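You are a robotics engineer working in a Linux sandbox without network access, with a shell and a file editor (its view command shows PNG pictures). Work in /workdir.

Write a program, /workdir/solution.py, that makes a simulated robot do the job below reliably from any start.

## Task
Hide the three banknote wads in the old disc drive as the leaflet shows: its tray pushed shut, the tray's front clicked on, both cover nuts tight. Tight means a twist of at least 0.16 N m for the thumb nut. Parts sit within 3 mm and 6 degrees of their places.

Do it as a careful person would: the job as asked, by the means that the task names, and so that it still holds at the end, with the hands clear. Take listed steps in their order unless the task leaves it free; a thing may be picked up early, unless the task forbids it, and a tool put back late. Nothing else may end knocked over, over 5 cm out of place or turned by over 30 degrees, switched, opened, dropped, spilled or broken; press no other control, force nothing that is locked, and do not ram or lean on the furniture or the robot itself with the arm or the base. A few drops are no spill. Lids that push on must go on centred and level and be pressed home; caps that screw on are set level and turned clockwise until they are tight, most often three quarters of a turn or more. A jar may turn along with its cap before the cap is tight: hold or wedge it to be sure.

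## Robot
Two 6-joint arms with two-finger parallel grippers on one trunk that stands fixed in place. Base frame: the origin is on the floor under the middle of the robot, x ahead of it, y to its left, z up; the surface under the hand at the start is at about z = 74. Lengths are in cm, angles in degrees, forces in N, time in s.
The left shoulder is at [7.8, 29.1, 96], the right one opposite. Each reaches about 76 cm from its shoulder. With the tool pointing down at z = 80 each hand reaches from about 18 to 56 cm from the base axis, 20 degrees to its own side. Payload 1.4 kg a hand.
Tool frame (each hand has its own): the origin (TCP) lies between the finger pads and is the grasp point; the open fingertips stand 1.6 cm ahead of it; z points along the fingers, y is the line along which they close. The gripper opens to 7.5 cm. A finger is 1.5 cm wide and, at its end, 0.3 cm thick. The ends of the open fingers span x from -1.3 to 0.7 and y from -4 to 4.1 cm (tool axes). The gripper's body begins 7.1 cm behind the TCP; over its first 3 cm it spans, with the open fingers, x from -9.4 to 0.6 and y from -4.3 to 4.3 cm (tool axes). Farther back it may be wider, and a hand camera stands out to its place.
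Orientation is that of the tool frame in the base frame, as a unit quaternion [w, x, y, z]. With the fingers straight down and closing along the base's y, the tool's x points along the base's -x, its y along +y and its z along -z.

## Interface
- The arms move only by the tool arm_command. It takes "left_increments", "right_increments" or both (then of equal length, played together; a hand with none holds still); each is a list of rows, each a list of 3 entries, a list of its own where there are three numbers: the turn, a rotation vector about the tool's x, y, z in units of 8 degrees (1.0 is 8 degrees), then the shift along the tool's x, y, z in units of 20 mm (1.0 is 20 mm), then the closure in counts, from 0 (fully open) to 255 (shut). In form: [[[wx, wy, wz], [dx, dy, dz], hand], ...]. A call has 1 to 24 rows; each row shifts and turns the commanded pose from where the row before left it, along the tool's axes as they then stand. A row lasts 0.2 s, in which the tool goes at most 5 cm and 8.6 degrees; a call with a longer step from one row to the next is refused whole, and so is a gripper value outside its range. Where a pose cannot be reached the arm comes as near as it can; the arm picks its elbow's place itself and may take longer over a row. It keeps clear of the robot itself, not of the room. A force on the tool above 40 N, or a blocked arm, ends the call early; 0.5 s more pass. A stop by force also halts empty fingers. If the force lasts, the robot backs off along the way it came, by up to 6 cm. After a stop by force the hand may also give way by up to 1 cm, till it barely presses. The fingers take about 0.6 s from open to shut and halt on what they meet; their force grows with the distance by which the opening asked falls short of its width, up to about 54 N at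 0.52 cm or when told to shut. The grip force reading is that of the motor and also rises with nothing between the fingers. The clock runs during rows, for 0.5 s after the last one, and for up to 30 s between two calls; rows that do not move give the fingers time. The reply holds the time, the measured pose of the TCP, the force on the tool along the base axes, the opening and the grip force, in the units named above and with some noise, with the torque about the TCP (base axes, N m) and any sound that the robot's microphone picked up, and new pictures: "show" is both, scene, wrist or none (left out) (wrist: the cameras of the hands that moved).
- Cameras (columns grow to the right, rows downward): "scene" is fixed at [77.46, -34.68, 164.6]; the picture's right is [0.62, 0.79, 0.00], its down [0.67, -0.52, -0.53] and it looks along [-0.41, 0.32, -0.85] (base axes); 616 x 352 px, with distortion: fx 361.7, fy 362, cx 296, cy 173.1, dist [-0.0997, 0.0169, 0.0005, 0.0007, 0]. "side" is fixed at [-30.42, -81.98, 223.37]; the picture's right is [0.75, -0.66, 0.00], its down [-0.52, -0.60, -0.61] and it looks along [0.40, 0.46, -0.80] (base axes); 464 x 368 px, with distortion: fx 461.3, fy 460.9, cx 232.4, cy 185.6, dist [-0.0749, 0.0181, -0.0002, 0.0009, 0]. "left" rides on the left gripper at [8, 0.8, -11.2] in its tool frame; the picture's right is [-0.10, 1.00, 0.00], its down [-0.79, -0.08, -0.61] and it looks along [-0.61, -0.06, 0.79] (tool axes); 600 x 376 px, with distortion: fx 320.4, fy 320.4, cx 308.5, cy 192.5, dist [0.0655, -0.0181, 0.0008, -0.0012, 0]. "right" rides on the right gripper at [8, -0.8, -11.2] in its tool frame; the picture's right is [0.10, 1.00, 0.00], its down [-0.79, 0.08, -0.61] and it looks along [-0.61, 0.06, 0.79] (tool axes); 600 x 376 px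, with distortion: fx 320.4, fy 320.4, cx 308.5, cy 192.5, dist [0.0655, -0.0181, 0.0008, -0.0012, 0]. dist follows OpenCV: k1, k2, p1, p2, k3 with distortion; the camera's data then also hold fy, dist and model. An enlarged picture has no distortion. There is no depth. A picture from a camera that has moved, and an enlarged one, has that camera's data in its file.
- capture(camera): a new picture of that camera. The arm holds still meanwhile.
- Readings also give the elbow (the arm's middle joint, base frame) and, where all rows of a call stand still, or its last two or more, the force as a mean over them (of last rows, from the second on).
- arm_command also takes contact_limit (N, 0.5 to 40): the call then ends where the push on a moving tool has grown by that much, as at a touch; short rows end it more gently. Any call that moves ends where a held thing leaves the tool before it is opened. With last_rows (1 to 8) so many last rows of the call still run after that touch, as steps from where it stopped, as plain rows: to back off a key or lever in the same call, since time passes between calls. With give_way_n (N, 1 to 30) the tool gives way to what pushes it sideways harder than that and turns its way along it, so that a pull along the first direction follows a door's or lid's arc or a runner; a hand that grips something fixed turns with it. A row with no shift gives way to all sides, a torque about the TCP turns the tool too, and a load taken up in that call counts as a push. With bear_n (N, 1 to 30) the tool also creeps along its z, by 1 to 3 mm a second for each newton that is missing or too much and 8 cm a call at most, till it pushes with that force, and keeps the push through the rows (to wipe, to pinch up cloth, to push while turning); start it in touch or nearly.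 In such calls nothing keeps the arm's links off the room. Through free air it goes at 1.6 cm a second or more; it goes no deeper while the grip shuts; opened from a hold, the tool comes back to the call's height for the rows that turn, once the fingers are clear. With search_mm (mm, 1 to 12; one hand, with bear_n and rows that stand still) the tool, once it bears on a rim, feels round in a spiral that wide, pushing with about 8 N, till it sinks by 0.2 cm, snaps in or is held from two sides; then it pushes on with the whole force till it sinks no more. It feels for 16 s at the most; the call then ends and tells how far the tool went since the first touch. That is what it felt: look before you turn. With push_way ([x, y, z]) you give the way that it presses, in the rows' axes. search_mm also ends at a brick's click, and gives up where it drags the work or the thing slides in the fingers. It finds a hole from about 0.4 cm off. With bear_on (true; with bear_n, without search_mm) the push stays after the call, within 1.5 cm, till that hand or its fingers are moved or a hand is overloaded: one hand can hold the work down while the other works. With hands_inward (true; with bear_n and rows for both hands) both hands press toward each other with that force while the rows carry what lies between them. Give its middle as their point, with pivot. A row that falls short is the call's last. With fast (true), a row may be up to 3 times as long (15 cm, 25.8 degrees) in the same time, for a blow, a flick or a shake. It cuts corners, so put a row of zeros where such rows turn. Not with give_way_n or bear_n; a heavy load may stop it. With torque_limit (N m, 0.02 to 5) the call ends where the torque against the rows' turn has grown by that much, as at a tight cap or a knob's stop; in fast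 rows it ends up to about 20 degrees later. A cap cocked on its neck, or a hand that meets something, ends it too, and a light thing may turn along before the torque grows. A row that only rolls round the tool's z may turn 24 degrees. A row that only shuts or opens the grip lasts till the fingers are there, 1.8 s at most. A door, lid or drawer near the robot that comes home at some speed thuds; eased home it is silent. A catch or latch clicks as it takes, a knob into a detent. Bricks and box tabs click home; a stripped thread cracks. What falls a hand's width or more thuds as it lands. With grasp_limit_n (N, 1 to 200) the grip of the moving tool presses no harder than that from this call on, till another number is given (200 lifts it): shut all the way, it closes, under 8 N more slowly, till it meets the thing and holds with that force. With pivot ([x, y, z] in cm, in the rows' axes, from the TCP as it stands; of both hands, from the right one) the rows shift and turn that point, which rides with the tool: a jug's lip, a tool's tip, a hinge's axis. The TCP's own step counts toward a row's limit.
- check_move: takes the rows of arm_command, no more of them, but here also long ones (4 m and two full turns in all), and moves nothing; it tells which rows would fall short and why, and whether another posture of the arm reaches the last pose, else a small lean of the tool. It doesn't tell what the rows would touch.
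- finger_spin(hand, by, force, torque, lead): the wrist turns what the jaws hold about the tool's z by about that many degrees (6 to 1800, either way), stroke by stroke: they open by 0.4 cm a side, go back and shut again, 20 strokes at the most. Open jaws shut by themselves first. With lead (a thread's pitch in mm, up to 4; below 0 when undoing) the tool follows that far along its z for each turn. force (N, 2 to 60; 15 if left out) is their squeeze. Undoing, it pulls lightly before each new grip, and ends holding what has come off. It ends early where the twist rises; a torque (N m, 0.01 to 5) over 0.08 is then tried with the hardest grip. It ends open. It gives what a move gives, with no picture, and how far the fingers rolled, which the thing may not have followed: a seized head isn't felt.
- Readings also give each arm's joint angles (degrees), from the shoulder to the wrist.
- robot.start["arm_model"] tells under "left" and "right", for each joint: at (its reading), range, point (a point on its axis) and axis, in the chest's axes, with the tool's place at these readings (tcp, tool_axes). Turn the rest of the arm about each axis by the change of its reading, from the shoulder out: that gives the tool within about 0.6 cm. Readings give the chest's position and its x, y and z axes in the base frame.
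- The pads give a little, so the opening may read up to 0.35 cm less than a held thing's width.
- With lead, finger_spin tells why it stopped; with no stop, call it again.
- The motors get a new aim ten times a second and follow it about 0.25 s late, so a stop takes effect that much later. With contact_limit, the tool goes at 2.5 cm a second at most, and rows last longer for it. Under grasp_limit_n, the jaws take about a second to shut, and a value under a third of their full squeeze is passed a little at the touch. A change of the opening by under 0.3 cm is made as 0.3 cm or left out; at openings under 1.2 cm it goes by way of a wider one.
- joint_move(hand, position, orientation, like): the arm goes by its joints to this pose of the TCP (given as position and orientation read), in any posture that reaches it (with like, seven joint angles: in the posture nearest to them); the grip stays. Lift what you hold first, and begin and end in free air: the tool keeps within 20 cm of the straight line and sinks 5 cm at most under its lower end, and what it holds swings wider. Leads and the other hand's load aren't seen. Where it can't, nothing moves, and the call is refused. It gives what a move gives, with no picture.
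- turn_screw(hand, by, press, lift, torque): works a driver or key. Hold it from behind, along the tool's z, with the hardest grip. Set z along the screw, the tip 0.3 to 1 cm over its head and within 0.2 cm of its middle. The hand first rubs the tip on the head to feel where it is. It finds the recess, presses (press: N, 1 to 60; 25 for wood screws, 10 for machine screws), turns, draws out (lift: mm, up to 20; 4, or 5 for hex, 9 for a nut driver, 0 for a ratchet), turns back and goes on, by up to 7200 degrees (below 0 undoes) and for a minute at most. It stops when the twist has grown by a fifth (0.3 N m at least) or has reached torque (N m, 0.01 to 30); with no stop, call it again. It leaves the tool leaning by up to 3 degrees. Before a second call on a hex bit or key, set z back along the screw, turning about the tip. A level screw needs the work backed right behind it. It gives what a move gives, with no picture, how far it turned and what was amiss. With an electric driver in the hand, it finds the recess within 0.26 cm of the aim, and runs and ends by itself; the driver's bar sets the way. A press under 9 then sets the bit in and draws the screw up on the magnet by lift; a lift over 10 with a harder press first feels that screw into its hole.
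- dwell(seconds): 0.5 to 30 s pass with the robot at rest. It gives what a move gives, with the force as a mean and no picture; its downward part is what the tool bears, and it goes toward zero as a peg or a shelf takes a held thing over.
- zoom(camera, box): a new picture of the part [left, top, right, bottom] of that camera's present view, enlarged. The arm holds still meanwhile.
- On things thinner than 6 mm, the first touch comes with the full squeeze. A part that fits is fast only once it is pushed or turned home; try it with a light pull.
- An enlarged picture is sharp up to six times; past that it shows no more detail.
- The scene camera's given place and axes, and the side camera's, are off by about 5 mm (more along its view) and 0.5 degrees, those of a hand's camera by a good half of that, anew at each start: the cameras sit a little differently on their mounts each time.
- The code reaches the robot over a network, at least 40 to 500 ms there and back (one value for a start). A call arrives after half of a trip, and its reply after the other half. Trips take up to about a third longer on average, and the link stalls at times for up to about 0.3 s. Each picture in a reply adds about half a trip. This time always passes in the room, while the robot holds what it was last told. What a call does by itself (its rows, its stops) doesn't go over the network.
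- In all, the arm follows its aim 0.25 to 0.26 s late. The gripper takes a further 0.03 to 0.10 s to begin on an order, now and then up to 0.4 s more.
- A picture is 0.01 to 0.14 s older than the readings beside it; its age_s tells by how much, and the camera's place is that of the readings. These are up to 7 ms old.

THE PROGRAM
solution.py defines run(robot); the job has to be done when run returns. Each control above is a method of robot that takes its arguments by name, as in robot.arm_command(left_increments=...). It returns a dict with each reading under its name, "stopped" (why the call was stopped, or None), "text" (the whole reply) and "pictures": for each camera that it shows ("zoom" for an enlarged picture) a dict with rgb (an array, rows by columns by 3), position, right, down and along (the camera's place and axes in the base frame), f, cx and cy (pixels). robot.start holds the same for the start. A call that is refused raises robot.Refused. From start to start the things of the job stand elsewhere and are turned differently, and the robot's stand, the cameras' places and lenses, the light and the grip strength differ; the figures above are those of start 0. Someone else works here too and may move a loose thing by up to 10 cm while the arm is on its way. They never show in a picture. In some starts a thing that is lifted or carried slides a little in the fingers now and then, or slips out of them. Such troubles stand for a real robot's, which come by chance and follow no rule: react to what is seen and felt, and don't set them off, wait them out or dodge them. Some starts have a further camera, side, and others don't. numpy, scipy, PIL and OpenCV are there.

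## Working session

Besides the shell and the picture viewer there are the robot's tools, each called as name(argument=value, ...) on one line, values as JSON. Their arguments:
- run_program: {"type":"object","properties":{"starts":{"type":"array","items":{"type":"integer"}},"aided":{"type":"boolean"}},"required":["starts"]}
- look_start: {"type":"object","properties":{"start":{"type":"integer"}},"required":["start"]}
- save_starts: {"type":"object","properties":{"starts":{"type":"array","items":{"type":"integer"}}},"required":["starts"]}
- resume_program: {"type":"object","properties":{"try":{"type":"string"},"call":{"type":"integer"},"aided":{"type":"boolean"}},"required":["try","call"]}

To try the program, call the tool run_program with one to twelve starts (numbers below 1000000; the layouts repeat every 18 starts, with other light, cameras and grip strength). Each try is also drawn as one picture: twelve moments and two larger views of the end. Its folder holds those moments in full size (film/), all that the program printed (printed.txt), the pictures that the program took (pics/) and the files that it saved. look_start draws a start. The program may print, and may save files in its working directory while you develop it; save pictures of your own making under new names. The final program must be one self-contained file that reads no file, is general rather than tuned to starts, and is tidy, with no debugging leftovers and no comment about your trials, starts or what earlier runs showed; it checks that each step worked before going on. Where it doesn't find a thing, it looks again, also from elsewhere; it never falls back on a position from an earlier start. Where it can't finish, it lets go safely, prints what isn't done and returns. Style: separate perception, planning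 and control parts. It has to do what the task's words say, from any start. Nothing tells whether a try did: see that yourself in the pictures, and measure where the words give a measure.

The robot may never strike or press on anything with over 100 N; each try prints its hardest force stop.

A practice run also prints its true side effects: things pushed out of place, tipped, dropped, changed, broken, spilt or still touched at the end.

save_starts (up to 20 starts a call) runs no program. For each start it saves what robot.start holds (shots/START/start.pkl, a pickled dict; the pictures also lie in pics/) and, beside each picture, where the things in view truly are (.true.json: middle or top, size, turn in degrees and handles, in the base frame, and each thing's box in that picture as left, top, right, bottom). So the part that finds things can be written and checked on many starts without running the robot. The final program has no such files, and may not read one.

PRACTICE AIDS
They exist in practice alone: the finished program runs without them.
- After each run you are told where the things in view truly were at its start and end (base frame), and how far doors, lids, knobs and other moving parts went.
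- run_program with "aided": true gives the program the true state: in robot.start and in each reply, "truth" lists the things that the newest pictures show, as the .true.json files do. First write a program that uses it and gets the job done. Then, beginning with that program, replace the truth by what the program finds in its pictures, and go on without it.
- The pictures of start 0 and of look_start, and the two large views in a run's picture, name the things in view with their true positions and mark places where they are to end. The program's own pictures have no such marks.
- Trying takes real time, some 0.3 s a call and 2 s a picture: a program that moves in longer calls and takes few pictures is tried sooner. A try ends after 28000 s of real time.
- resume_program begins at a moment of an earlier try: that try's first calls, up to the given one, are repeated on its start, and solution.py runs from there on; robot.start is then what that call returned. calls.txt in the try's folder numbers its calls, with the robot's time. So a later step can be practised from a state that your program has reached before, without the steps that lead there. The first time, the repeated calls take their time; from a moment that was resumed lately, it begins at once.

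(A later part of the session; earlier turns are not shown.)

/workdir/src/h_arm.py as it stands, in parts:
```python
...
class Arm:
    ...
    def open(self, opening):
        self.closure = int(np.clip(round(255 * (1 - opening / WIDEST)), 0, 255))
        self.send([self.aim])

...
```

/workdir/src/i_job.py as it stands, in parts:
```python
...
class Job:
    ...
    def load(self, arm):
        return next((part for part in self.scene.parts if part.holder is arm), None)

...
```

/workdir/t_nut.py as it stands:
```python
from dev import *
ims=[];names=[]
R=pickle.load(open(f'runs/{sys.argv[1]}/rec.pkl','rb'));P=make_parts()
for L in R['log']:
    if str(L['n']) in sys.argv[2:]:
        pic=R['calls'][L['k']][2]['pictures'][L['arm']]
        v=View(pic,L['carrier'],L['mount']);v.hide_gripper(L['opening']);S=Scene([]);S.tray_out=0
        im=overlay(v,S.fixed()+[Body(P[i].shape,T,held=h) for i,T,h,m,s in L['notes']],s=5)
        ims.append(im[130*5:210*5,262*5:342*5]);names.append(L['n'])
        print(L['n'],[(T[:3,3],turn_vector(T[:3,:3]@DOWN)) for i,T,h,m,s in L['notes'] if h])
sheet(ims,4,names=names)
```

```bash
cd /workdir && cut -c1-220 runs/024_start12/printed.txt | sed -n 6,44p; python3 t_nut.py 024_start12 $(cut -c1-220 runs/024_start12/printed.txt | grep "look" | grep 'nut\*' | sed -n 1,8p | awk '{print $1}'); python3 - <<'EOF'
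import pickle
R=pickle.load(open('/workdir/runs/024_start12/rec.pkl','rb'))
for L in R['log'][:16]:
    r=R['calls'][L['k']][2]
    print(L['n'],[(t['centre'],t.get('tilt')) for t in r.get('truth',[]) if ('nut' in t['name'] and (t['centre'][2]>75.7 or t['centre'][1]<-25)) or t['name']=='old disc drive'])
EOF
```

```text
 221        pick thumb nut <right p0 h-60 w2.3>
 224          look right 0.77 [ 0.06 -0.07  0.03 -0.08 -0.08 -0.05] card:0.01/5 wad:0.93/44 front:0.86/33 cover:0.83/11 nut:0.78/27[-14.02 -19.59 0.04 y-0.0 t0.0] nut:0.80/33
 226          look right 0.72 [-0.02  0.01  0.01  0.04  0.01  0.05] wad:0.81/9 front:0.59/7 nut:0.84/32[-14.01 -19.57 0.05 y-0.0 t0.0] nut:0.79/44
 228          settle [-14.00 -19.57 3.73 y-60.0 t180.0] 0.15 -> True (1) [ 0.1  -0.01  0.1  -0.03 -0.22  0.15]
 230          look right 0.76 [ 0.03 -0.03  0.01 -0.02 -0.05 -0.01] nut:0.85/34[-14.00 -19.55 0.04 y-0.0 t0.0] nut:0.79/46
 232          settle [-14.00 -19.55 1.92 y-60.0 t180.0] 0.09 2.00 -> True (2) [-0.07 -0.01 -0.03 -0.07 -0.08  0.04]
 233          shut 60 -> None (1) (2.24, 52.7)
 235          look right 0.69 [ 0.01 -0.   -0.    0.04  0.07 -0.11] wad:0.31/1 front:0.75/17 cover:0.65/5 nut*:0.89/26[-13.64 -19.48 2.87 y0.0 t0.6] nut:0.80/42
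 235        pick  -> True (14) 
 235      fetch  -> [-5.20 8.70 4.40 y-150.0 t0.0] (14) 
 235      line_up thumb nut [-5.20 8.70 4.40 y-150.0 t0.0] [[0.   0.   2.2 ] [0.   0.   1.05]]
 238        look right 0.83 [-0.05 -0.03 -0.06 -0.34  0.03  0.05] wad:0.92/36 wad:0.83/28 cover:0.86/48 nut*:0.91/26[-5.02 8.81 7.51 y-149.6 t0.1]
 239        settle [-5.18 8.70 8.48 y150.0 t180.0] 0.15 1.16 3 -> True (1) [-0.11 -0.03  0.12  0.07 -0.18 -0.17]
 240        look right 0.84 [-0.01  0.   -0.   -0.1  -0.    0.02] wad:0.92/36 wad:0.80/18 cover:0.86/47 nut*:0.88/26[-5.13 8.68 6.47 y-149.8 t0.5]
 241        settle [-5.19 8.70 7.33 y150.0 t180.0] 0.15 1.16 3 -> True (1) [ 0.03  0.05  0.15  0.52 -0.65 -0.09]
 242        look right 0.86 [-0.02 -0.07 -0.05 -0.08  0.11 -0.09] wad:0.92/34 cover:0.89/38 nut*:0.59/25[-5.06 8.56 5.07 y-150.0 t0.9]
 247        settle [-5.32 8.78 7.34 y150.0 t179.5] 0.06 1.16 -> True (5) [-0.01 -0.05 -0.05  0.35  0.05  0.02]
 248        look right 0.85 [ 0.03  0.01  0.01  0.06 -0.01  0.03] wad:0.92/34 wad:0.70/5 cover:0.84/40 nut*:0.83/25[-5.23 8.65 5.49 y-150.0 t0.9]
 248      try_thread thumb nut [-5.20 8.70 4.40 y-150.0 t0.0]
 256        lower [-5.33 8.78 6.76 y150.0 t179.9] 0 0.06 -> 0.26 (8) [ 0.01 -0.02 -0.26  0.34  0.07 -0.16]
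 266        is_tied  -> False (2) 
 266      try_thread  -> False (18) 
 266      fetch thumb nut
 266      fetch  -> [-5.20 8.70 4.40 y-150.0 t0.0] (0) 
 266      line_up thumb nut [-5.23 8.73 4.40 y-150.0 t0.0] [[0.   0.   1.05]]
 267        look right 0.78 [-0.08  0.01 -0.04 -0.15  0.08  0.14] wad:0.49/8 cover:0.78/59 nut*:0.37/25[-4.58 9.25 6.09 y162.6 t1.8]
 270        settle [-5.36 8.81 7.31 y150.0 t179.9] 0.15 1.16 3 -> False (3) [ 0.09  0.07 -0.01  0.18 -0.02  0.06]
 271        look right 0.84 [-0.06 -0.02 -0.03 -0.2   0.01  0.07] wad:0.92/37 wad:0.72/7 cover:0.84/39 nut*:0.39/25[-5.30 8.59 5.44 y-149.9 t0.4]
 272        settle [-5.36 8.81 7.31 y150.0 t179.9] 0.06 1.16 -> True (1) [ 0.01 -0.01 -0.03  0.06  0.19 -0.03]
 273        look right 0.85 [-0.02  0.03  0.01  0.1   0.06  0.04] wad:0.91/35 wad:0.77/9 cover:0.85/39 nut*:0.38/25[-5.23 8.77 5.46 y-149.9 t0.1]
 273      try_thread thumb nut [-5.23 8.73 4.40 y-150.0 t0.0]
 280        lower [-5.36 8.81 6.76 y150.0 t179.9] 0 0.06 -> 0.31 (7) [-0.07 -0.06 -0.31 -0.15  0.16  0.08]
 290        is_tied  -> False (2) 
 290      try_thread  -> False (17) 
 290      fetch thumb nut
 290      fetch  -> [-5.20 8.70 4.40 y-150.0 t0.0] (0) 
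 290      line_up thumb nut [-5.20 8.64 4.40 y-150.0 t0.0] [[0.   0.   1.05]]
 291        look right 0.79 [-0.01  0.02 -0.03 -0.12 -0.07  0.2 ] wad:0.53/10 cover:0.81/60 nut*:0.83/27[-4.79 8.68 6.15 y162.1 t2.4]
 294        settle [-5.48 8.84 7.26 y150.0 t177.8] 0.15 1.16 3 -> False (3) [-0.07  0.14 -0.06  0.03  0.13  0.05]
235 [(array([-0.02,  0.01,  1.89]), array([ -0.02,   0.03, -60.04]))]
238 [(array([-0.02,  0.01,  1.88]), array([ -0.01,  -0.01, -60.04]))]
240 [(array([-0.01,  0.01,  1.87]), array([  0.  ,  -0.05, -60.04]))]
242 [(array([0.13, 0.01, 1.89]), array([  0.19,  -0.49, -60.04]))]
248 [(array([0.15, 0.01, 1.86]), array([ -0.11,  -0.03, -60.04]))]
267 [(array([0.16, 0.01, 1.88]), array([ -0.03,  -0.14, -60.04]))]
271 [(array([0.18, 0.01, 1.88]), array([ -0.04,  -0.11, -60.04]))]
273 [(array([0.17, 0.01, 1.88]), array([  0.  ,  -0.17, -60.04]))]
224 [([29.3, -26.5, 75.5], 0), ([43.3, -7.0, 77.3], 0)]
226 [([29.3, -26.5, 75.5], 0), ([43.3, -7.0, 77.3], 0)]
230 [([29.3, -26.5, 75.5], 0), ([43.3, -7.0, 77.3], 0)]
235 [([29.7, -26.4, 78.4], 1), ([43.3, -7.0, 77.3], 0)]
238 [([38.2, 2.0, 83.0], 0), ([43.3, -7.0, 77.3], 0)]
240 [([38.0, 1.9, 81.9], 1), ([43.3, -7.0, 77.3], 0)]
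242 [([38.1, 1.8, 80.5], 0), ([43.3, -7.0, 77.3], 0)]
248 [([38.0, 1.8, 80.9], 1), ([43.3, -7.0, 77.3], 0)]
267 [([38.7, 2.3, 81.6], 7), ([43.3, -7.0, 77.3], 0)]
271 [([38.0, 1.7, 80.9], 5), ([43.3, -7.0, 77.3], 0)]
273 [([38.0, 1.9, 80.9], 5), ([43.3, -7.0, 77.3], 0)]
291 [([38.4, 1.9, 81.6], 6), ([43.3, -7.0, 77.3], 0)]
295 [([38.0, 1.7, 80.9], 3), ([43.3, -7.0, 77.3], 0)]
299 [([38.0, 1.7, 80.8], 3), ([43.3, -7.0, 77.3], 0)]
302 [([38.0, 1.8, 80.8], 3), ([43.3, -7.0, 77.3], 0)]
346 [([38.1, 1.8, 80.5], 0), ([43.3, -6.9, 77.3], 0)]
```

View /workdir/v/a.png

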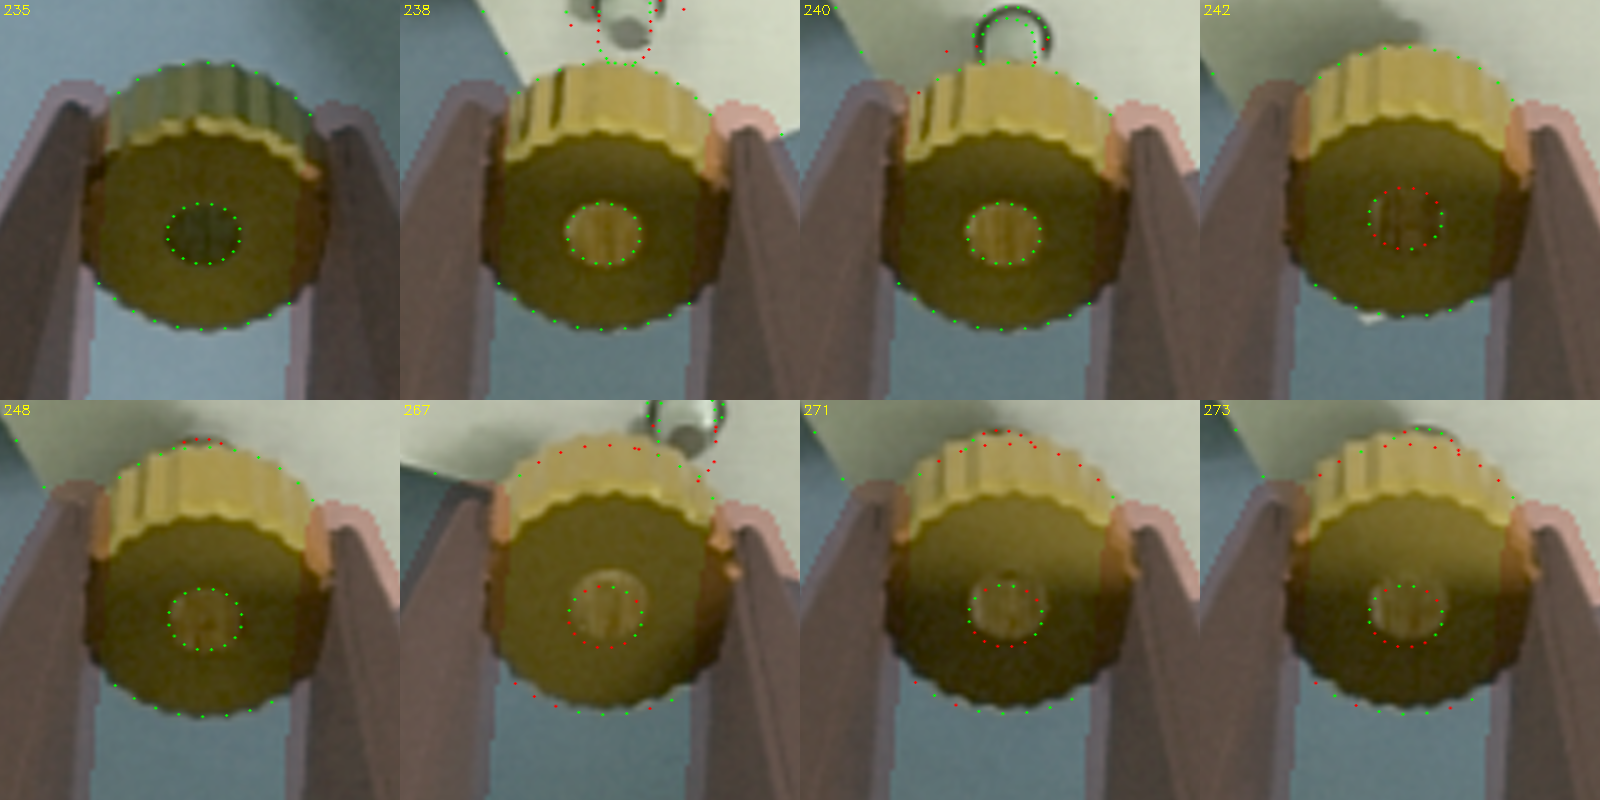

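```bash
cd /workdir; wc -l src/*.py; cat build.sh mk.sh
```

```text
  118 src/a_base.py
   99 src/b_shape.py
  155 src/c_models.py
  342 src/d_track.py
   64 src/e_filter.py
  305 src/f_find.py
  202 src/g_plan.py
  188 src/h_arm.py
  425 src/i_job.py
 1898 total
#!/bin/bash
# build.sh [experiment files]: solution.py = src + extra files
cd /workdir && cat src/*.py "$@" > solution.py && python3 -c "import ast;ast.parse(open('solution.py').read())" && wc -l solution.py
#!/bin/bash
# mk.sh [-r run_dir step] ['python text'] : debug build, optionally resuming at a step of an earlier run
cd /workdir; : > v/extra.py
if [ "$1" = -r ]; then python3 - $2 $3 <<'PY'
import pickle,sys,base64
S=pickle.load(open(f'runs/{sys.argv[1]}/rec.pkl','rb'))['check'][int(sys.argv[2])]
open('v/extra.py','w').write('\nRESUME = %r\n'%base64.b64encode(pickle.dumps(S)));print('resume at call',S['n'])
PY
shift 3; fi
echo "$1" >> v/extra.py
./build.sh $EXP v/extra.py exp/debug.py
```

```bash
cd /workdir; cat src/h_arm.py
```

```text
# ======================================================================================================================
# Control
# ======================================================================================================================

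class Mishap(Exception):
    """Something went otherwise than planned; the step is taken up again from what is then seen."""


class Arm:
    """Moves one arm along joint paths and knows where its tool truly is.

    Each joint's aim leads by the joint's friction, and by a bias that is learnt in free air and takes up a load.
    """

    PLAY = np.array([0.36, 0.85, 0.6, 0.37, 0.42, 0.38])
    ONSET = np.array([0.18, 0.05, 0.19, 0.22, 0.13, 0.15])
    EFFORT = np.array([0.24, 0.1, 0.24, 0.09, 0.07, 0.03])
    WEIGHTS = np.array([1, 1, 0.6, 0.14, 0.14, 0.2])
    STIFFNESS = np.radians([80, 80, 80, 40, 10, 10])

    def __init__(self, robot, name, world):
        start = robot.start
        chest = pose(start["chest position"], np.transpose(start["chest axes"]))
        self.robot, self.name = robot, name
        self.kinematics = Kinematics(start["arm_model"][name], chest)
        self.filter = PoseFilter(self.kinematics, inverse(world))
        self._read(start)
        self.aim, self.bias, self.closure = self.joints, np.zeros(6), 0

    def _read(self, reply):
        w, *vector = reply[self.name + "_orientation"]
        self.read_pose = pose(reply[self.name + "_position"], Rotation.from_quat([*vector, w]).as_matrix())
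        self.joints = self.kinematics.solve(self.read_pose)
        self.opening, self.reply = reply[self.name + "_opening"], reply

    @property
    def lean(self):
        return np.clip((self.aim - self.bias - self.joints) / self.PLAY, -1, 1)

    @property
    def tool(self):
        return self.filter.tool(self.joints, self.lean)

    def jacobian(self, point=(0, 0, 0)):
        """The motion of a point of the tool, along the world's axes, for one degree of each joint."""
        return adjoint(pose(R=self.tool[:3, :3]) @ pose(-np.array(point))) @ self.kinematics.jacobian(self.joints)

    def send(self, aims, pace=1.0, **options):
        """Commands these joint aims one after the other."""
        poses = [self.kinematics.forward(self.aim)]
        for aim in np.clip(aims, *(self.kinematics.limits + (0.7, -0.7)).T):
            twist = twist_between(poses[-1], self.kinematics.forward(aim))
            count = int(max(np.linalg.norm(twist[:3]) / 3.5, np.linalg.norm(twist[3:]) / 7) / pace) + 1
            poses += list(self.kinematics.forward(np.linspace(self.aim, aim, count + 1)[1:]))
            self.aim = aim
        twists = [twist_between(a, b) for a, b in zip(poses, poses[1:])]
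        rows = [[list(twist[3:] / 8), list(twist[:3] / 2), self.closure] for twist in twists]
        for first in range(0, len(rows), 24):
            self._read(self.robot.arm_command(**{self.name + "_increments": rows[first:first + 24]}, **options))
            if self.reply["stopped"]:
                self.aim, self.bias = self.joints, np.zeros(6)
                raise Mishap(self.reply["stopped"])

    def lead(self, step):
        """How far ahead of a joint its aim must lie for it to make this step."""
        return self.bias + self.PLAY * np.tanh(step / self.ONSET)

    def _adapt(self, wanted):
        self.bias = self.bias + 0.25 * np.clip(wanted - self.joints, -1, 1)

    def follow(self, tools, pace=1.0, free=True):
        """Goes through these tool poses; free tells that nothing is touched at their end."""
        postures = self.filter.joints(np.array(tools))
        aims, drift = [], 0.0
        for step, posture in zip(np.diff(np.vstack([self.joints, postures]), axis=0), postures):
            drift = 0.5 * drift + step
            aims.append(posture + self.lead(drift))
        self.send(aims, pace)
        if free:
            self._adapt(postures[-1])

    def glide(self, target, pace=1.0):
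        self.follow(line(self.tool, target, 1.5 * pace), pace)

    def nudge(self, offset, wrench=np.zeros(6)):
        """A small move along the world's axes with a force (N) and a torque (N m). Returns the posture meant."""
        J = self.jacobian()
        weighted = J * self.WEIGHTS[:, None]
        effort = self.EFFORT * np.exp(-np.linalg.norm(offset * self.WEIGHTS) / 0.4)
        step = np.linalg.solve(weighted.T @ weighted + np.diag(effort ** 2 + 1e-6), weighted.T @ (offset * self.WEIGHTS))
        torques = self.jacobian(PAD_MIDDLE).T @ np.r_[np.degrees(wrench[:3]) / 100, wrench[3:]]
        wanted = self.joints + step
        self.send([wanted + self.lead(step) + torques / self.STIFFNESS])
        return wanted

    @staticmethod
    def aside(offset, radius):
        """How far an offset moves the rim of a thing with this radius sideways."""
        return np.hypot(np.hypot(*offset[:2]), radius * np.radians(offset[5]))

    def settle(self, target, within=0.06, radius=3.0, tries=10):
        """Brings the tool to a nearby pose. Returns whether it got there."""
        for _ in range(tries):
            offset = offset_between(self.tool, target)
            upright = abs(offset[2]) + radius * np.radians(np.hypot(*offset[3:5]))
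            if self.aside(offset, radius) < within and upright < 2.2 * within:
                return True
            if np.linalg.norm(offset[:2]) > 2.5:
                raise Mishap("the hand is not where it should be")
            self._adapt(self.nudge(offset))
        return False

    def lower(self, target, radius, within=0.08):
        """Sinks toward target in short steps, each only while over it, till it is there or blocked.

        Returns the height that is left.
        """
        stalls, side_push = 0, np.zeros(6)
        for _ in range(24):
            offset = offset_between(self.tool, target)
            if offset[2] > -0.03 or stalls >= 5:
                break
            over = self.aside(offset, radius) < within
            if stalls:
                side_push[:2] = np.clip(0.7 * side_push[:2] + 6 * offset[:2], -3, 3)
            offset[2] = max(offset[2] - 0.05, -0.3 if over or stalls else -0.02)
            height = self.tool[2, 3]
            self.nudge(offset, side_push * (stalls > 0))
            if self.tool[2, 3] < height - 0.08:
                stalls = 0
            elif offset[2] < -0.05:
                stalls += 1
        return self.tool[2, 3] - target[2, 3]

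    def push(self, target, way, most, stride=0.5):
        """Pushes toward target along a way, harder while nothing yields, up to most newtons.

        Returns the distance that is left.
        """
        force, way = 0.0, np.array(way, float)
        for _ in range(80):
            offset = offset_between(self.tool, target)
            left = offset[:3] @ way
            if left < 0.03 or force > most:
                break
            step = min(left, stride)
            offset[:3] -= way * (left - step)
            self.nudge(offset, np.r_[way * force, 0, 0, 0])
            gone = left - offset_between(self.tool, target)[:3] @ way
            force = max(0.0, force + (1.0 + 0.12 * force) * np.clip(1 - gone / step, -1, 1))
        return left

    def bear(self, target, sink, press, torque=0.0):
        """Steps toward target in all but height, sinking a little, pressing down and twisting clockwise."""
        offset = offset_between(self.tool, target)
        offset[2] = -sink
        self.nudge(offset, np.array([0, 0, -press, 0, 0, -torque]))

    def is_tied(self):
        """Whether what the hand holds stays down under a light pull."""
        start = self.tool
        for pull in (0, 1.5, 2.5, 3):
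            self.bear(start, -0.13, -pull)
            if self.tool[2, 3] > start[2, 3] + 0.35:
                return False
        return True

    def twist_about(self, point):
        """The torque on the tool about the vertical through this point."""
        force, torque = (np.array(self.reply[self.name + kind]) for kind in ("_contact_force", "_wrist_torque"))
        return torque[2] + np.cross(self.tool[:3, 3] - point, self.filter.base[:3, :3] @ force)[2] / 100

    def relax(self):
        self.send([self.joints + self.bias])

    def open(self, opening):
        self.closure = int(np.clip(round(255 * (1 - opening / WIDEST)), 0, 255))
        self.send([self.aim])

    def shut(self, squeeze):
        self.closure = 255
        self.send([self.aim], grasp_limit_n=squeeze)

    def picture(self):
        """A picture from the hand's camera, with fresh readings. The joints' leads are eased so that none slips later."""
        self.send([self.aim - 0.5 * self.lean * self.PLAY], show="wrist")
        return self.reply["pictures"][self.name]
```

```bash
cd /workdir; cat src/i_job.py | head -430
```

```text
# ======================================================================================================================
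# The job
# ======================================================================================================================

class Unfinished(Exception):
    """A step could not be done."""


class Job:
    PARKING = {"left": (26, 28, 100), "right": (26, -28, 100)}
    BOARD_MIDDLE, BOARD_REACH = (-3.5, -3), (20, 42)

    def __init__(self, robot):
        pictures = robot.start["pictures"]
        self.robot, self.scene = robot, Scene(make_parts())
        self.world, _ = locate_board(pictures["scene"], self.scene)
        self.arms = [Arm(robot, name, self.world) for name in self.PARKING]
        self.eyes = {arm: Eye(arm, self.scene, pictures[arm.name]) for arm in self.arms}
        self.planner = Planner(self.arms, self.scene)
        self.parked = set()
        for arm, eye in self.eyes.items():
            eye.look(pictures[arm.name])

    def steps(self):
        first, second, card, slim, front, cover, near_nut, far_nut = self.scene.parts
        return [("finding the parts", self.survey),
                ("first thick wad into its pocket", lambda: self.seat(first)),
                ("second thick wad into its pocket", lambda: self.seat(second)),
                ("circuit card onto its posts", lambda: self.seat(card)),
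                ("tray pushed shut", self.shut_tray),
                ("slim wad into the tray", lambda: self.seat(slim)),
                ("tray front clicked on", lambda: self.click_on(front)),
                ("cover on", lambda: self.seat(cover)),
                ("first nut tight", lambda: self.screw_on(near_nut)),
                ("second nut tight", lambda: self.screw_on(far_nut))]

    def persist(self, step):
        """Does a step, taking it up again after each mishap."""
        for _ in range(7):
            try:
                return step()
            except Mishap as mishap:
                print(f"Starting over: {mishap}")
                self.regroup()
        raise Unfinished("it went wrong again and again")

    def regroup(self):
        """Lifts the hands clear after a mishap and makes sure of where the board is."""
        for arm in self.arms:
            part = self.load(arm)
            if part and self.has_left(part):
                arm.open(part.grasp.wide)
                part.pose, part.grasp, part.missed = arm.tool @ part.pose, None, True
            if arm not in self.parked:
                arm.glide(raised(arm.tool, max(3.0, 11 - arm.tool[2, 3])))
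                if not self.eyes[arm].look(arm.picture()):
                    self.get_bearings()

    def get_bearings(self):
        for arm in self.arms:
            self.park(arm)
        world, match = locate_board(self.robot.capture(camera="scene")["pictures"]["scene"], self.scene)
        world = world if match > 0.4 else self.world
        for arm in self.arms:
            arm.filter.follow_board(inverse(self.world) @ world, 0.8, 1.0)
            self.eyes[arm].look(arm.picture())
        self.world = world

    # Moving and looking

    def look(self, arm):
        part = self.load(arm)
        if part and self.has_left(part):
            raise Mishap(f"the {part.name} has left the fingers")
        if not self.eyes[arm].look(arm.picture()):
            raise Mishap("the drive is not seen where it should be")
        return self.eyes[arm].view

    def load(self, arm):
        return next((part for part in self.scene.parts if part.holder is arm), None)

    @staticmethod
    def has_left(part):
        return "left the tool" in (part.holder.reply["stopped"] or "") or part.holder.opening < part.grasp.width - 0.6

    def park(self, arm):
        if arm not in self.parked:
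            target = inverse(self.world) @ pose(self.PARKING[arm.name], DOWN)
            arm.follow(self.planner.route(arm, target, self.load(arm)))
            self.parked.add(arm)

    def travel(self, arm, target, alone=True):
        """Takes an arm to a pose over the board, by default with the other one out of its way."""
        for other in self.arms:
            if other is not arm and alone:
                self.park(other)
        self.parked.discard(arm)
        arm.follow(self.planner.route(arm, target, self.load(arm)))

    def view_from(self, points, eye, arms=None):
        """Looks at these points from eye with whichever hand suits. Returns the view, or None."""
        arm, tool = self.planner.viewpoint(points, np.array(eye, float), arms)
        if arm is None:
            return None
        self.travel(arm, tool, alone=arms is None)
        if arm.closure:
            arm.open(WIDEST)
        return self.look(arm)

    def view_round(self, x, y, distance, arms=None):
        """Looks at the board round a place."""
        for back in (0.4, 0.7, 1.0):
            eye = (x, y, 0) + unit(np.array([-back, 0, 1])) * distance
            view = self.view_from(grid((x - distance / 6, x + distance / 6), (y - distance / 2, y + distance / 2), [0]), eye, arms)
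            if view is not None:
                return [view]
        return []

    def survey(self):
        first, second, card, slim, front, cover, *nuts = self.scene.parts
        views = [eye.view for eye in self.eyes.values()]
        for x in (-12, 2, -7):
            for arm, y in zip(self.arms, (19, -22)):
                views += self.view_round(x, y, 36, [arm])
            for part in (cover, card, first, second, slim, front, *nuts):
                if part.pose is None:
                    find(views, part, self.scene, self.BOARD_MIDDLE, self.BOARD_REACH)
            views, missing = [], [part.name for part in self.scene.parts if part.pose is None]
            if not missing:
                break
        else:
            raise Unfinished("not found: " + ", ".join(missing))
        self.scene.stands = [Body(part.shape, raised(part.pose, -part.shape.corners[:, 2].max())) for part in (card, slim)]
        if first.pose[1, 3] > second.pose[1, 3]:
            first.trade(second)

    def spot(self, arm, part):
        """Looks for a lying part where it should be, and then round about. Returns whether it was seen."""
        view = self.look(arm)
        if not part.seen:
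            part.missed = not find([view], part, self.scene, part.pose[:2, 3], 12, 5.5)
        return part.seen

    def recover(self, part):
        """Looks round the place where a part last was, and then all over the board."""
        for x, y, distance in [(*part.pose[:2, 3], 26), (*part.pose[:2, 3], 34), *grid((-13, 2), (0, 24, -26), [34])]:
            if find(self.view_round(x, y, distance), part, self.scene, (x, y), (14, 21), 5.5):
                return
        raise Unfinished(f"the {part.name} was lost from sight")

    # Picking and putting

    def pick(self, part, grasp):
        """Takes hold of a part. Returns whether the hand has it."""
        arm, planned = grasp.arm, part.body().corners()

        def still_there():
            return self.spot(arm, part) and abs(part.body().corners() - planned).max() < 1.5

        self.travel(arm, raised(part.pose @ grasp.tool, 6))
        if arm.closure:
            arm.open(WIDEST)
        if not still_there():
            return False
        arm.glide(raised(part.pose @ grasp.tool, 2.0))
        if not still_there():
            return False
        arm.open(grasp.wide)
        arm.settle(raised(part.pose @ grasp.tool, 1.8), 0.15)
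        arm.glide(raised(part.pose @ grasp.tool, 0.3), 0.5)
        if not still_there():
            return False
        arm.settle(part.pose @ grasp.tool, 0.09, 2.0)
        in_hand = inverse(arm.tool) @ part.pose
        arm.shut(part.squeeze)
        if abs(arm.opening + 0.1 - grasp.width) > 0.4:
            arm.open(grasp.wide)
            return False
        part.pose = shifted(in_hand, (0, -(in_hand @ grasp.tool)[1, 3], 0))
        part.grasp, part.doubt = grasp, part.doubt + spread(0.04, 0.8)
        arm.glide(raised(arm.tool, 2.5), 0.5)
        self.look(arm)
        return True

    def release(self, part, away=(0, 0, 0)):
        """Opens the fingers, draws them away and up, and looks at what they have left."""
        arm = part.holder
        arm.relax()
        arm.open(part.grasp.loose)
        part.pose, part.grasp, part.doubt = arm.tool @ part.pose, None, spread(0.15, 1.5)
        if np.any(away):
            self.look(arm)
            arm.follow(line(arm.tool, shifted(arm.tool, np.add(away, -0.1 * UP)), 0.4), 0.5, free=False)
            self.look(arm)
        arm.glide(raised(arm.tool, 3), 0.5)

    def set_down(self, part, place, away=(0, 0, 0)):
        """Lays a held part on the board."""
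        arm = part.holder
        if place is None:
            raise Unfinished(f"there is no place to lay the {part.name} down")
        self.travel(arm, raised(place, 2) @ inverse(part.pose))
        self.look(arm)
        arm.glide(raised(place, 0.5) @ inverse(part.pose))
        arm.lower(raised(place, -0.15) @ inverse(part.pose), 0, 0.5)
        self.release(part, away)

    def fetch(self, part):
        """Gets a part into a hand that can put it in, with stops to change the grasp. Returns its goal."""
        for _ in range(8):
            if part.holder:
                goal = self.planner.goal_in_hand(part)
                if goal is not None:
                    return goal
                self.set_down(part, self.planner.place_aside(part))
            if part.missed:
                self.recover(part)
            if part.shape is FRONT:
                self.stand_up(part)
            grasp, place, final = self.planner.transfer(part)
            if grasp is None:
                raise Unfinished(f"no hand can bring the {part.name} to its place")
            if self.pick(part, grasp):
                if final:
                    return place
                self.set_down(part, place)
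                self.spot(grasp.arm, part)
        raise Mishap(f"the {part.name} could not be picked up")

    def line_up(self, part, place, approach):
        """Carries a held part by these offsets from its place and holds it just over it."""
        arm = part.holder

        def tool(offset):
            return shifted(place, offset) @ inverse(part.pose)

        if len(approach) > 1:
            self.travel(arm, raised(tool(approach[0]), 1))
        for offset in approach:
            self.look(arm)
            arm.settle(tool(offset), 0.15, part.radius, 3)
        for _ in range(3):
            self.look(arm)
            if arm.aside(offset_between(arm.tool, tool(approach[-1])), part.radius) < 0.07:
                break
            arm.settle(tool(approach[-1]), 0.06, part.radius)

    def insert(self, part, place, depth):
        """Lowers a held part into its place, if need be a few times. Returns whether it came within depth of it."""
        arm = part.holder
        for attempt in range(4):
            self.line_up(part, place, part.approach[-1 if attempt else 0:])
            if arm.lower(raised(place, -0.1) @ inverse(part.pose), part.radius) - 0.1 < depth:
                return True
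            arm.glide(raised(arm.tool, 0.6), 0.5)
        return False

    @staticmethod
    def is_seated(part):
        if part.holder or part.missed or not part.seen:
            return False
        return abs(part.body().corners() - apply(part.goals(yaw_of(part.pose))[0], part.shape.corners)).max() < 0.28

    def seat(self, part):
        for _ in range(4):
            place, arm = self.fetch(part), part.holder
            if self.insert(part, place, 0.17):
                self.release(part)
                self.spot(arm, part)
                if self.is_seated(part):
                    return
        raise Unfinished(f"the {part.name} does not sit in its place")

    # The tray and its front

    def shut_tray(self):
        for _ in range(3):
            start, end = (pose((0, y, 2.1)) for y in (-12.3 - self.scene.tray_out, -10.9))
            grasp = self.planner.poke([start, end], (0,))
            arm = grasp.arm
            self.travel(arm, raised(start, 5) @ grasp.tool)
            self.look(arm)
            arm.open(0)
            arm.glide(start @ grasp.tool)
            self.look(arm)
            left = arm.push(end @ grasp.tool, (0, 1, 0), 12)
            arm.relax()
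            self.scene.tray_out = max(0.0, left - 0.4)
            arm.glide(shifted(arm.tool, (0, -1.5, 0)))
            arm.glide(raised(arm.tool, 6))
            arm.open(WIDEST)
            self.scene.tray_out, match = find_tray(self.look(arm), self.scene)
            if match > 0.45 and self.scene.tray_out < 0.2:
                return
        raise Unfinished("the tray does not stay shut")

    def inspect(self, front):
        """Looks at the front from its sides to tell which way up it lies."""
        middle = front.pose[:3, 3]
        place = flat_pose(*middle[:2], self.scene.surface(middle[None, :2], front)[0], yaw_of(front.pose))
        across, fits = place[:3, 0] * -np.sign(place[0, 0]), []
        for side in (0.8, -0.8, 1.2, -1.2):
            view = self.view_from(front.body().corners(), middle + unit(across * side + UP) * 22)
            if view is not None:
                fits.append(fit_any_way_up(view, front, self.scene, place))
                evidence = np.sum([[body.evidence for body in row] for row in fits], axis=0)
                print(evidence, np.array([body.match for body in fits[-1]]))
                if np.diff(np.sort(evidence))[-1] > 10 and len(fits) > 1:
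                    break
        best = max((row[evidence.argmax()] for row in fits), key=lambda body: body.evidence, default=None)
        if best is None or best.match < 0.55:
            front.missed = True
            raise Mishap("the tray front is not seen where it was")
        front.pose, front.seen, front.inspected = best.pose, True, True
        front.doubt = front.lying_spread(front.pose, 0.25, 0.05, 0.2, 1.5)

    def stand_up(self, front):
        for _ in range(6):
            if not front.inspected:
                self.inspect(front)
            if front.rest_at(front.pose) is UPRIGHT:
                return
            grasp, place = self.planner.roll(front)
            if grasp is None:
                raise Unfinished("no hand can stand the tray front up")
            if self.pick(front, grasp):
                self.set_down(front, place, -2.5 * unit((place @ grasp.tool)[:3, 2] * (1, 1, 0)))
                front.pose = flat_pose(*front.pose[:2, 3], 0, yaw_of(front.pose)) @ front.rest_at(front.pose)
                front.inspected = False
            if front.missed:
                self.recover(front)
        raise Unfinished("the tray front does not stay upright")

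    def click_on(self, front):
        place, arm = self.fetch(front), front.holder
        self.line_up(front, place, front.approach)
        arm.lower(raised(place, 0.25) @ inverse(front.pose), 3)
        self.look(arm)
        arm.push(raised(place, 0.25) @ inverse(front.pose), -UP, 10, 0.15)
        self.release(front)
        self.look(arm)
        top = raised(pose(place[:3, 3]), 0.76)
        grasp = self.planner.poke([top], (0,))
        arm = grasp.arm
        self.travel(arm, raised(top, 2.5) @ grasp.tool)
        arm.open(0)
        self.look(arm)
        arm.settle(raised(top, 1.0) @ grasp.tool, 0.1, 1)
        arm.push(raised(top, -1) @ grasp.tool, -UP, 26, 0.2)
        arm.relax()
        arm.glide(raised(arm.tool, 4))
        arm.open(WIDEST)
        front.doubt = spread(0.3, 2)
        self.look(arm)

    # The nuts

    def try_thread(self, nut, place):
        """Sets the held nut on its stud and turns it a little. Returns whether the thread has taken it."""
        arm, grip = nut.holder, inverse(nut.pose)
        arm.lower(raised(place, THREAD_LENGTH - 0.1) @ grip, 0, 0.06)
        for angle in np.linspace(0, FIRST_TURN, 8):
            arm.bear(place @ flat_pose(0, 0, 0, angle) @ grip, 0.03, 3)
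        return arm.is_tied()

    def start_thread(self, nut):
        for attempt in range(16):
            fresh, place = nut.holder is None, self.fetch(nut)
            place = shifted(place, turn(z=137 * attempt) @ (0.04 * np.sqrt(attempt), 0, 0))
            self.line_up(nut, place, nut.approach[0 if fresh else -1:])
            if self.try_thread(nut, place):
                self.release(nut)
                nut.pose, nut.fast = raised(nut.goal, THREAD_LENGTH), True
                return
        raise Unfinished("the nut does not take its thread")

    def screw_on(self, nut):
        if not nut.fast:
            self.start_thread(nut)
        grasp, heading, span = self.planner.stroke(nut)
        if grasp is None:
            raise Unfinished("no hand can turn the nut")
        arm, headings = grasp.arm, np.linspace(heading, heading - span, span // 5 + 1)

        def tools(angles, lift=0.0):
            return [flat_pose(*nut.pose[:3, 3] + UP * lift, angle) @ grasp.tool for angle in angles]

        self.travel(arm, *tools([heading], 2))
        arm.open(grasp.wide)
        self.look(arm)
        arm.settle(*tools([heading], 1.6), 0.15, 1, 3)
        arm.glide(*tools([heading]), 0.5)
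        for _ in range(int(2 * 360 * THREAD_LENGTH / THREAD_PITCH / span)):
            nut.doubt = nut.doubt + spread(0.05, 0.1)
            self.look(arm)
            arm.settle(*tools([heading]), 0.12, 1, 4)
            arm.shut(14)
            try:
                arm.follow(tools(headings[1:], -0.15), free=False)
            except Mishap as mishap:
                print(mishap)
                return self.tighten(nut, arm, grasp, heading, tools)
            print("TWIST", arm.twist_about(nut.pose[:3, 3]), arm.opening, nut.pose[:3, 3])
            arm.relax()
            arm.open(grasp.wide)
            nut.pose = raised(nut.pose, -THREAD_PITCH * span / 360)
            arm.follow(tools(headings[::-1]))

    def clear_hands(self):
        for arm in self.arms:
            self.park(arm)


def run(robot):
    job = Job(robot)
    steps_left = job.steps()
    try:
        while steps_left:
            job.persist(steps_left[0][1])
            steps_left.pop(0)
    except (Unfinished, robot.Refused) as trouble:
        print(f"Stopped: {trouble}. Not done: " + "; ".join(name for name, _ in steps_left))
    job.clear_hands()
```

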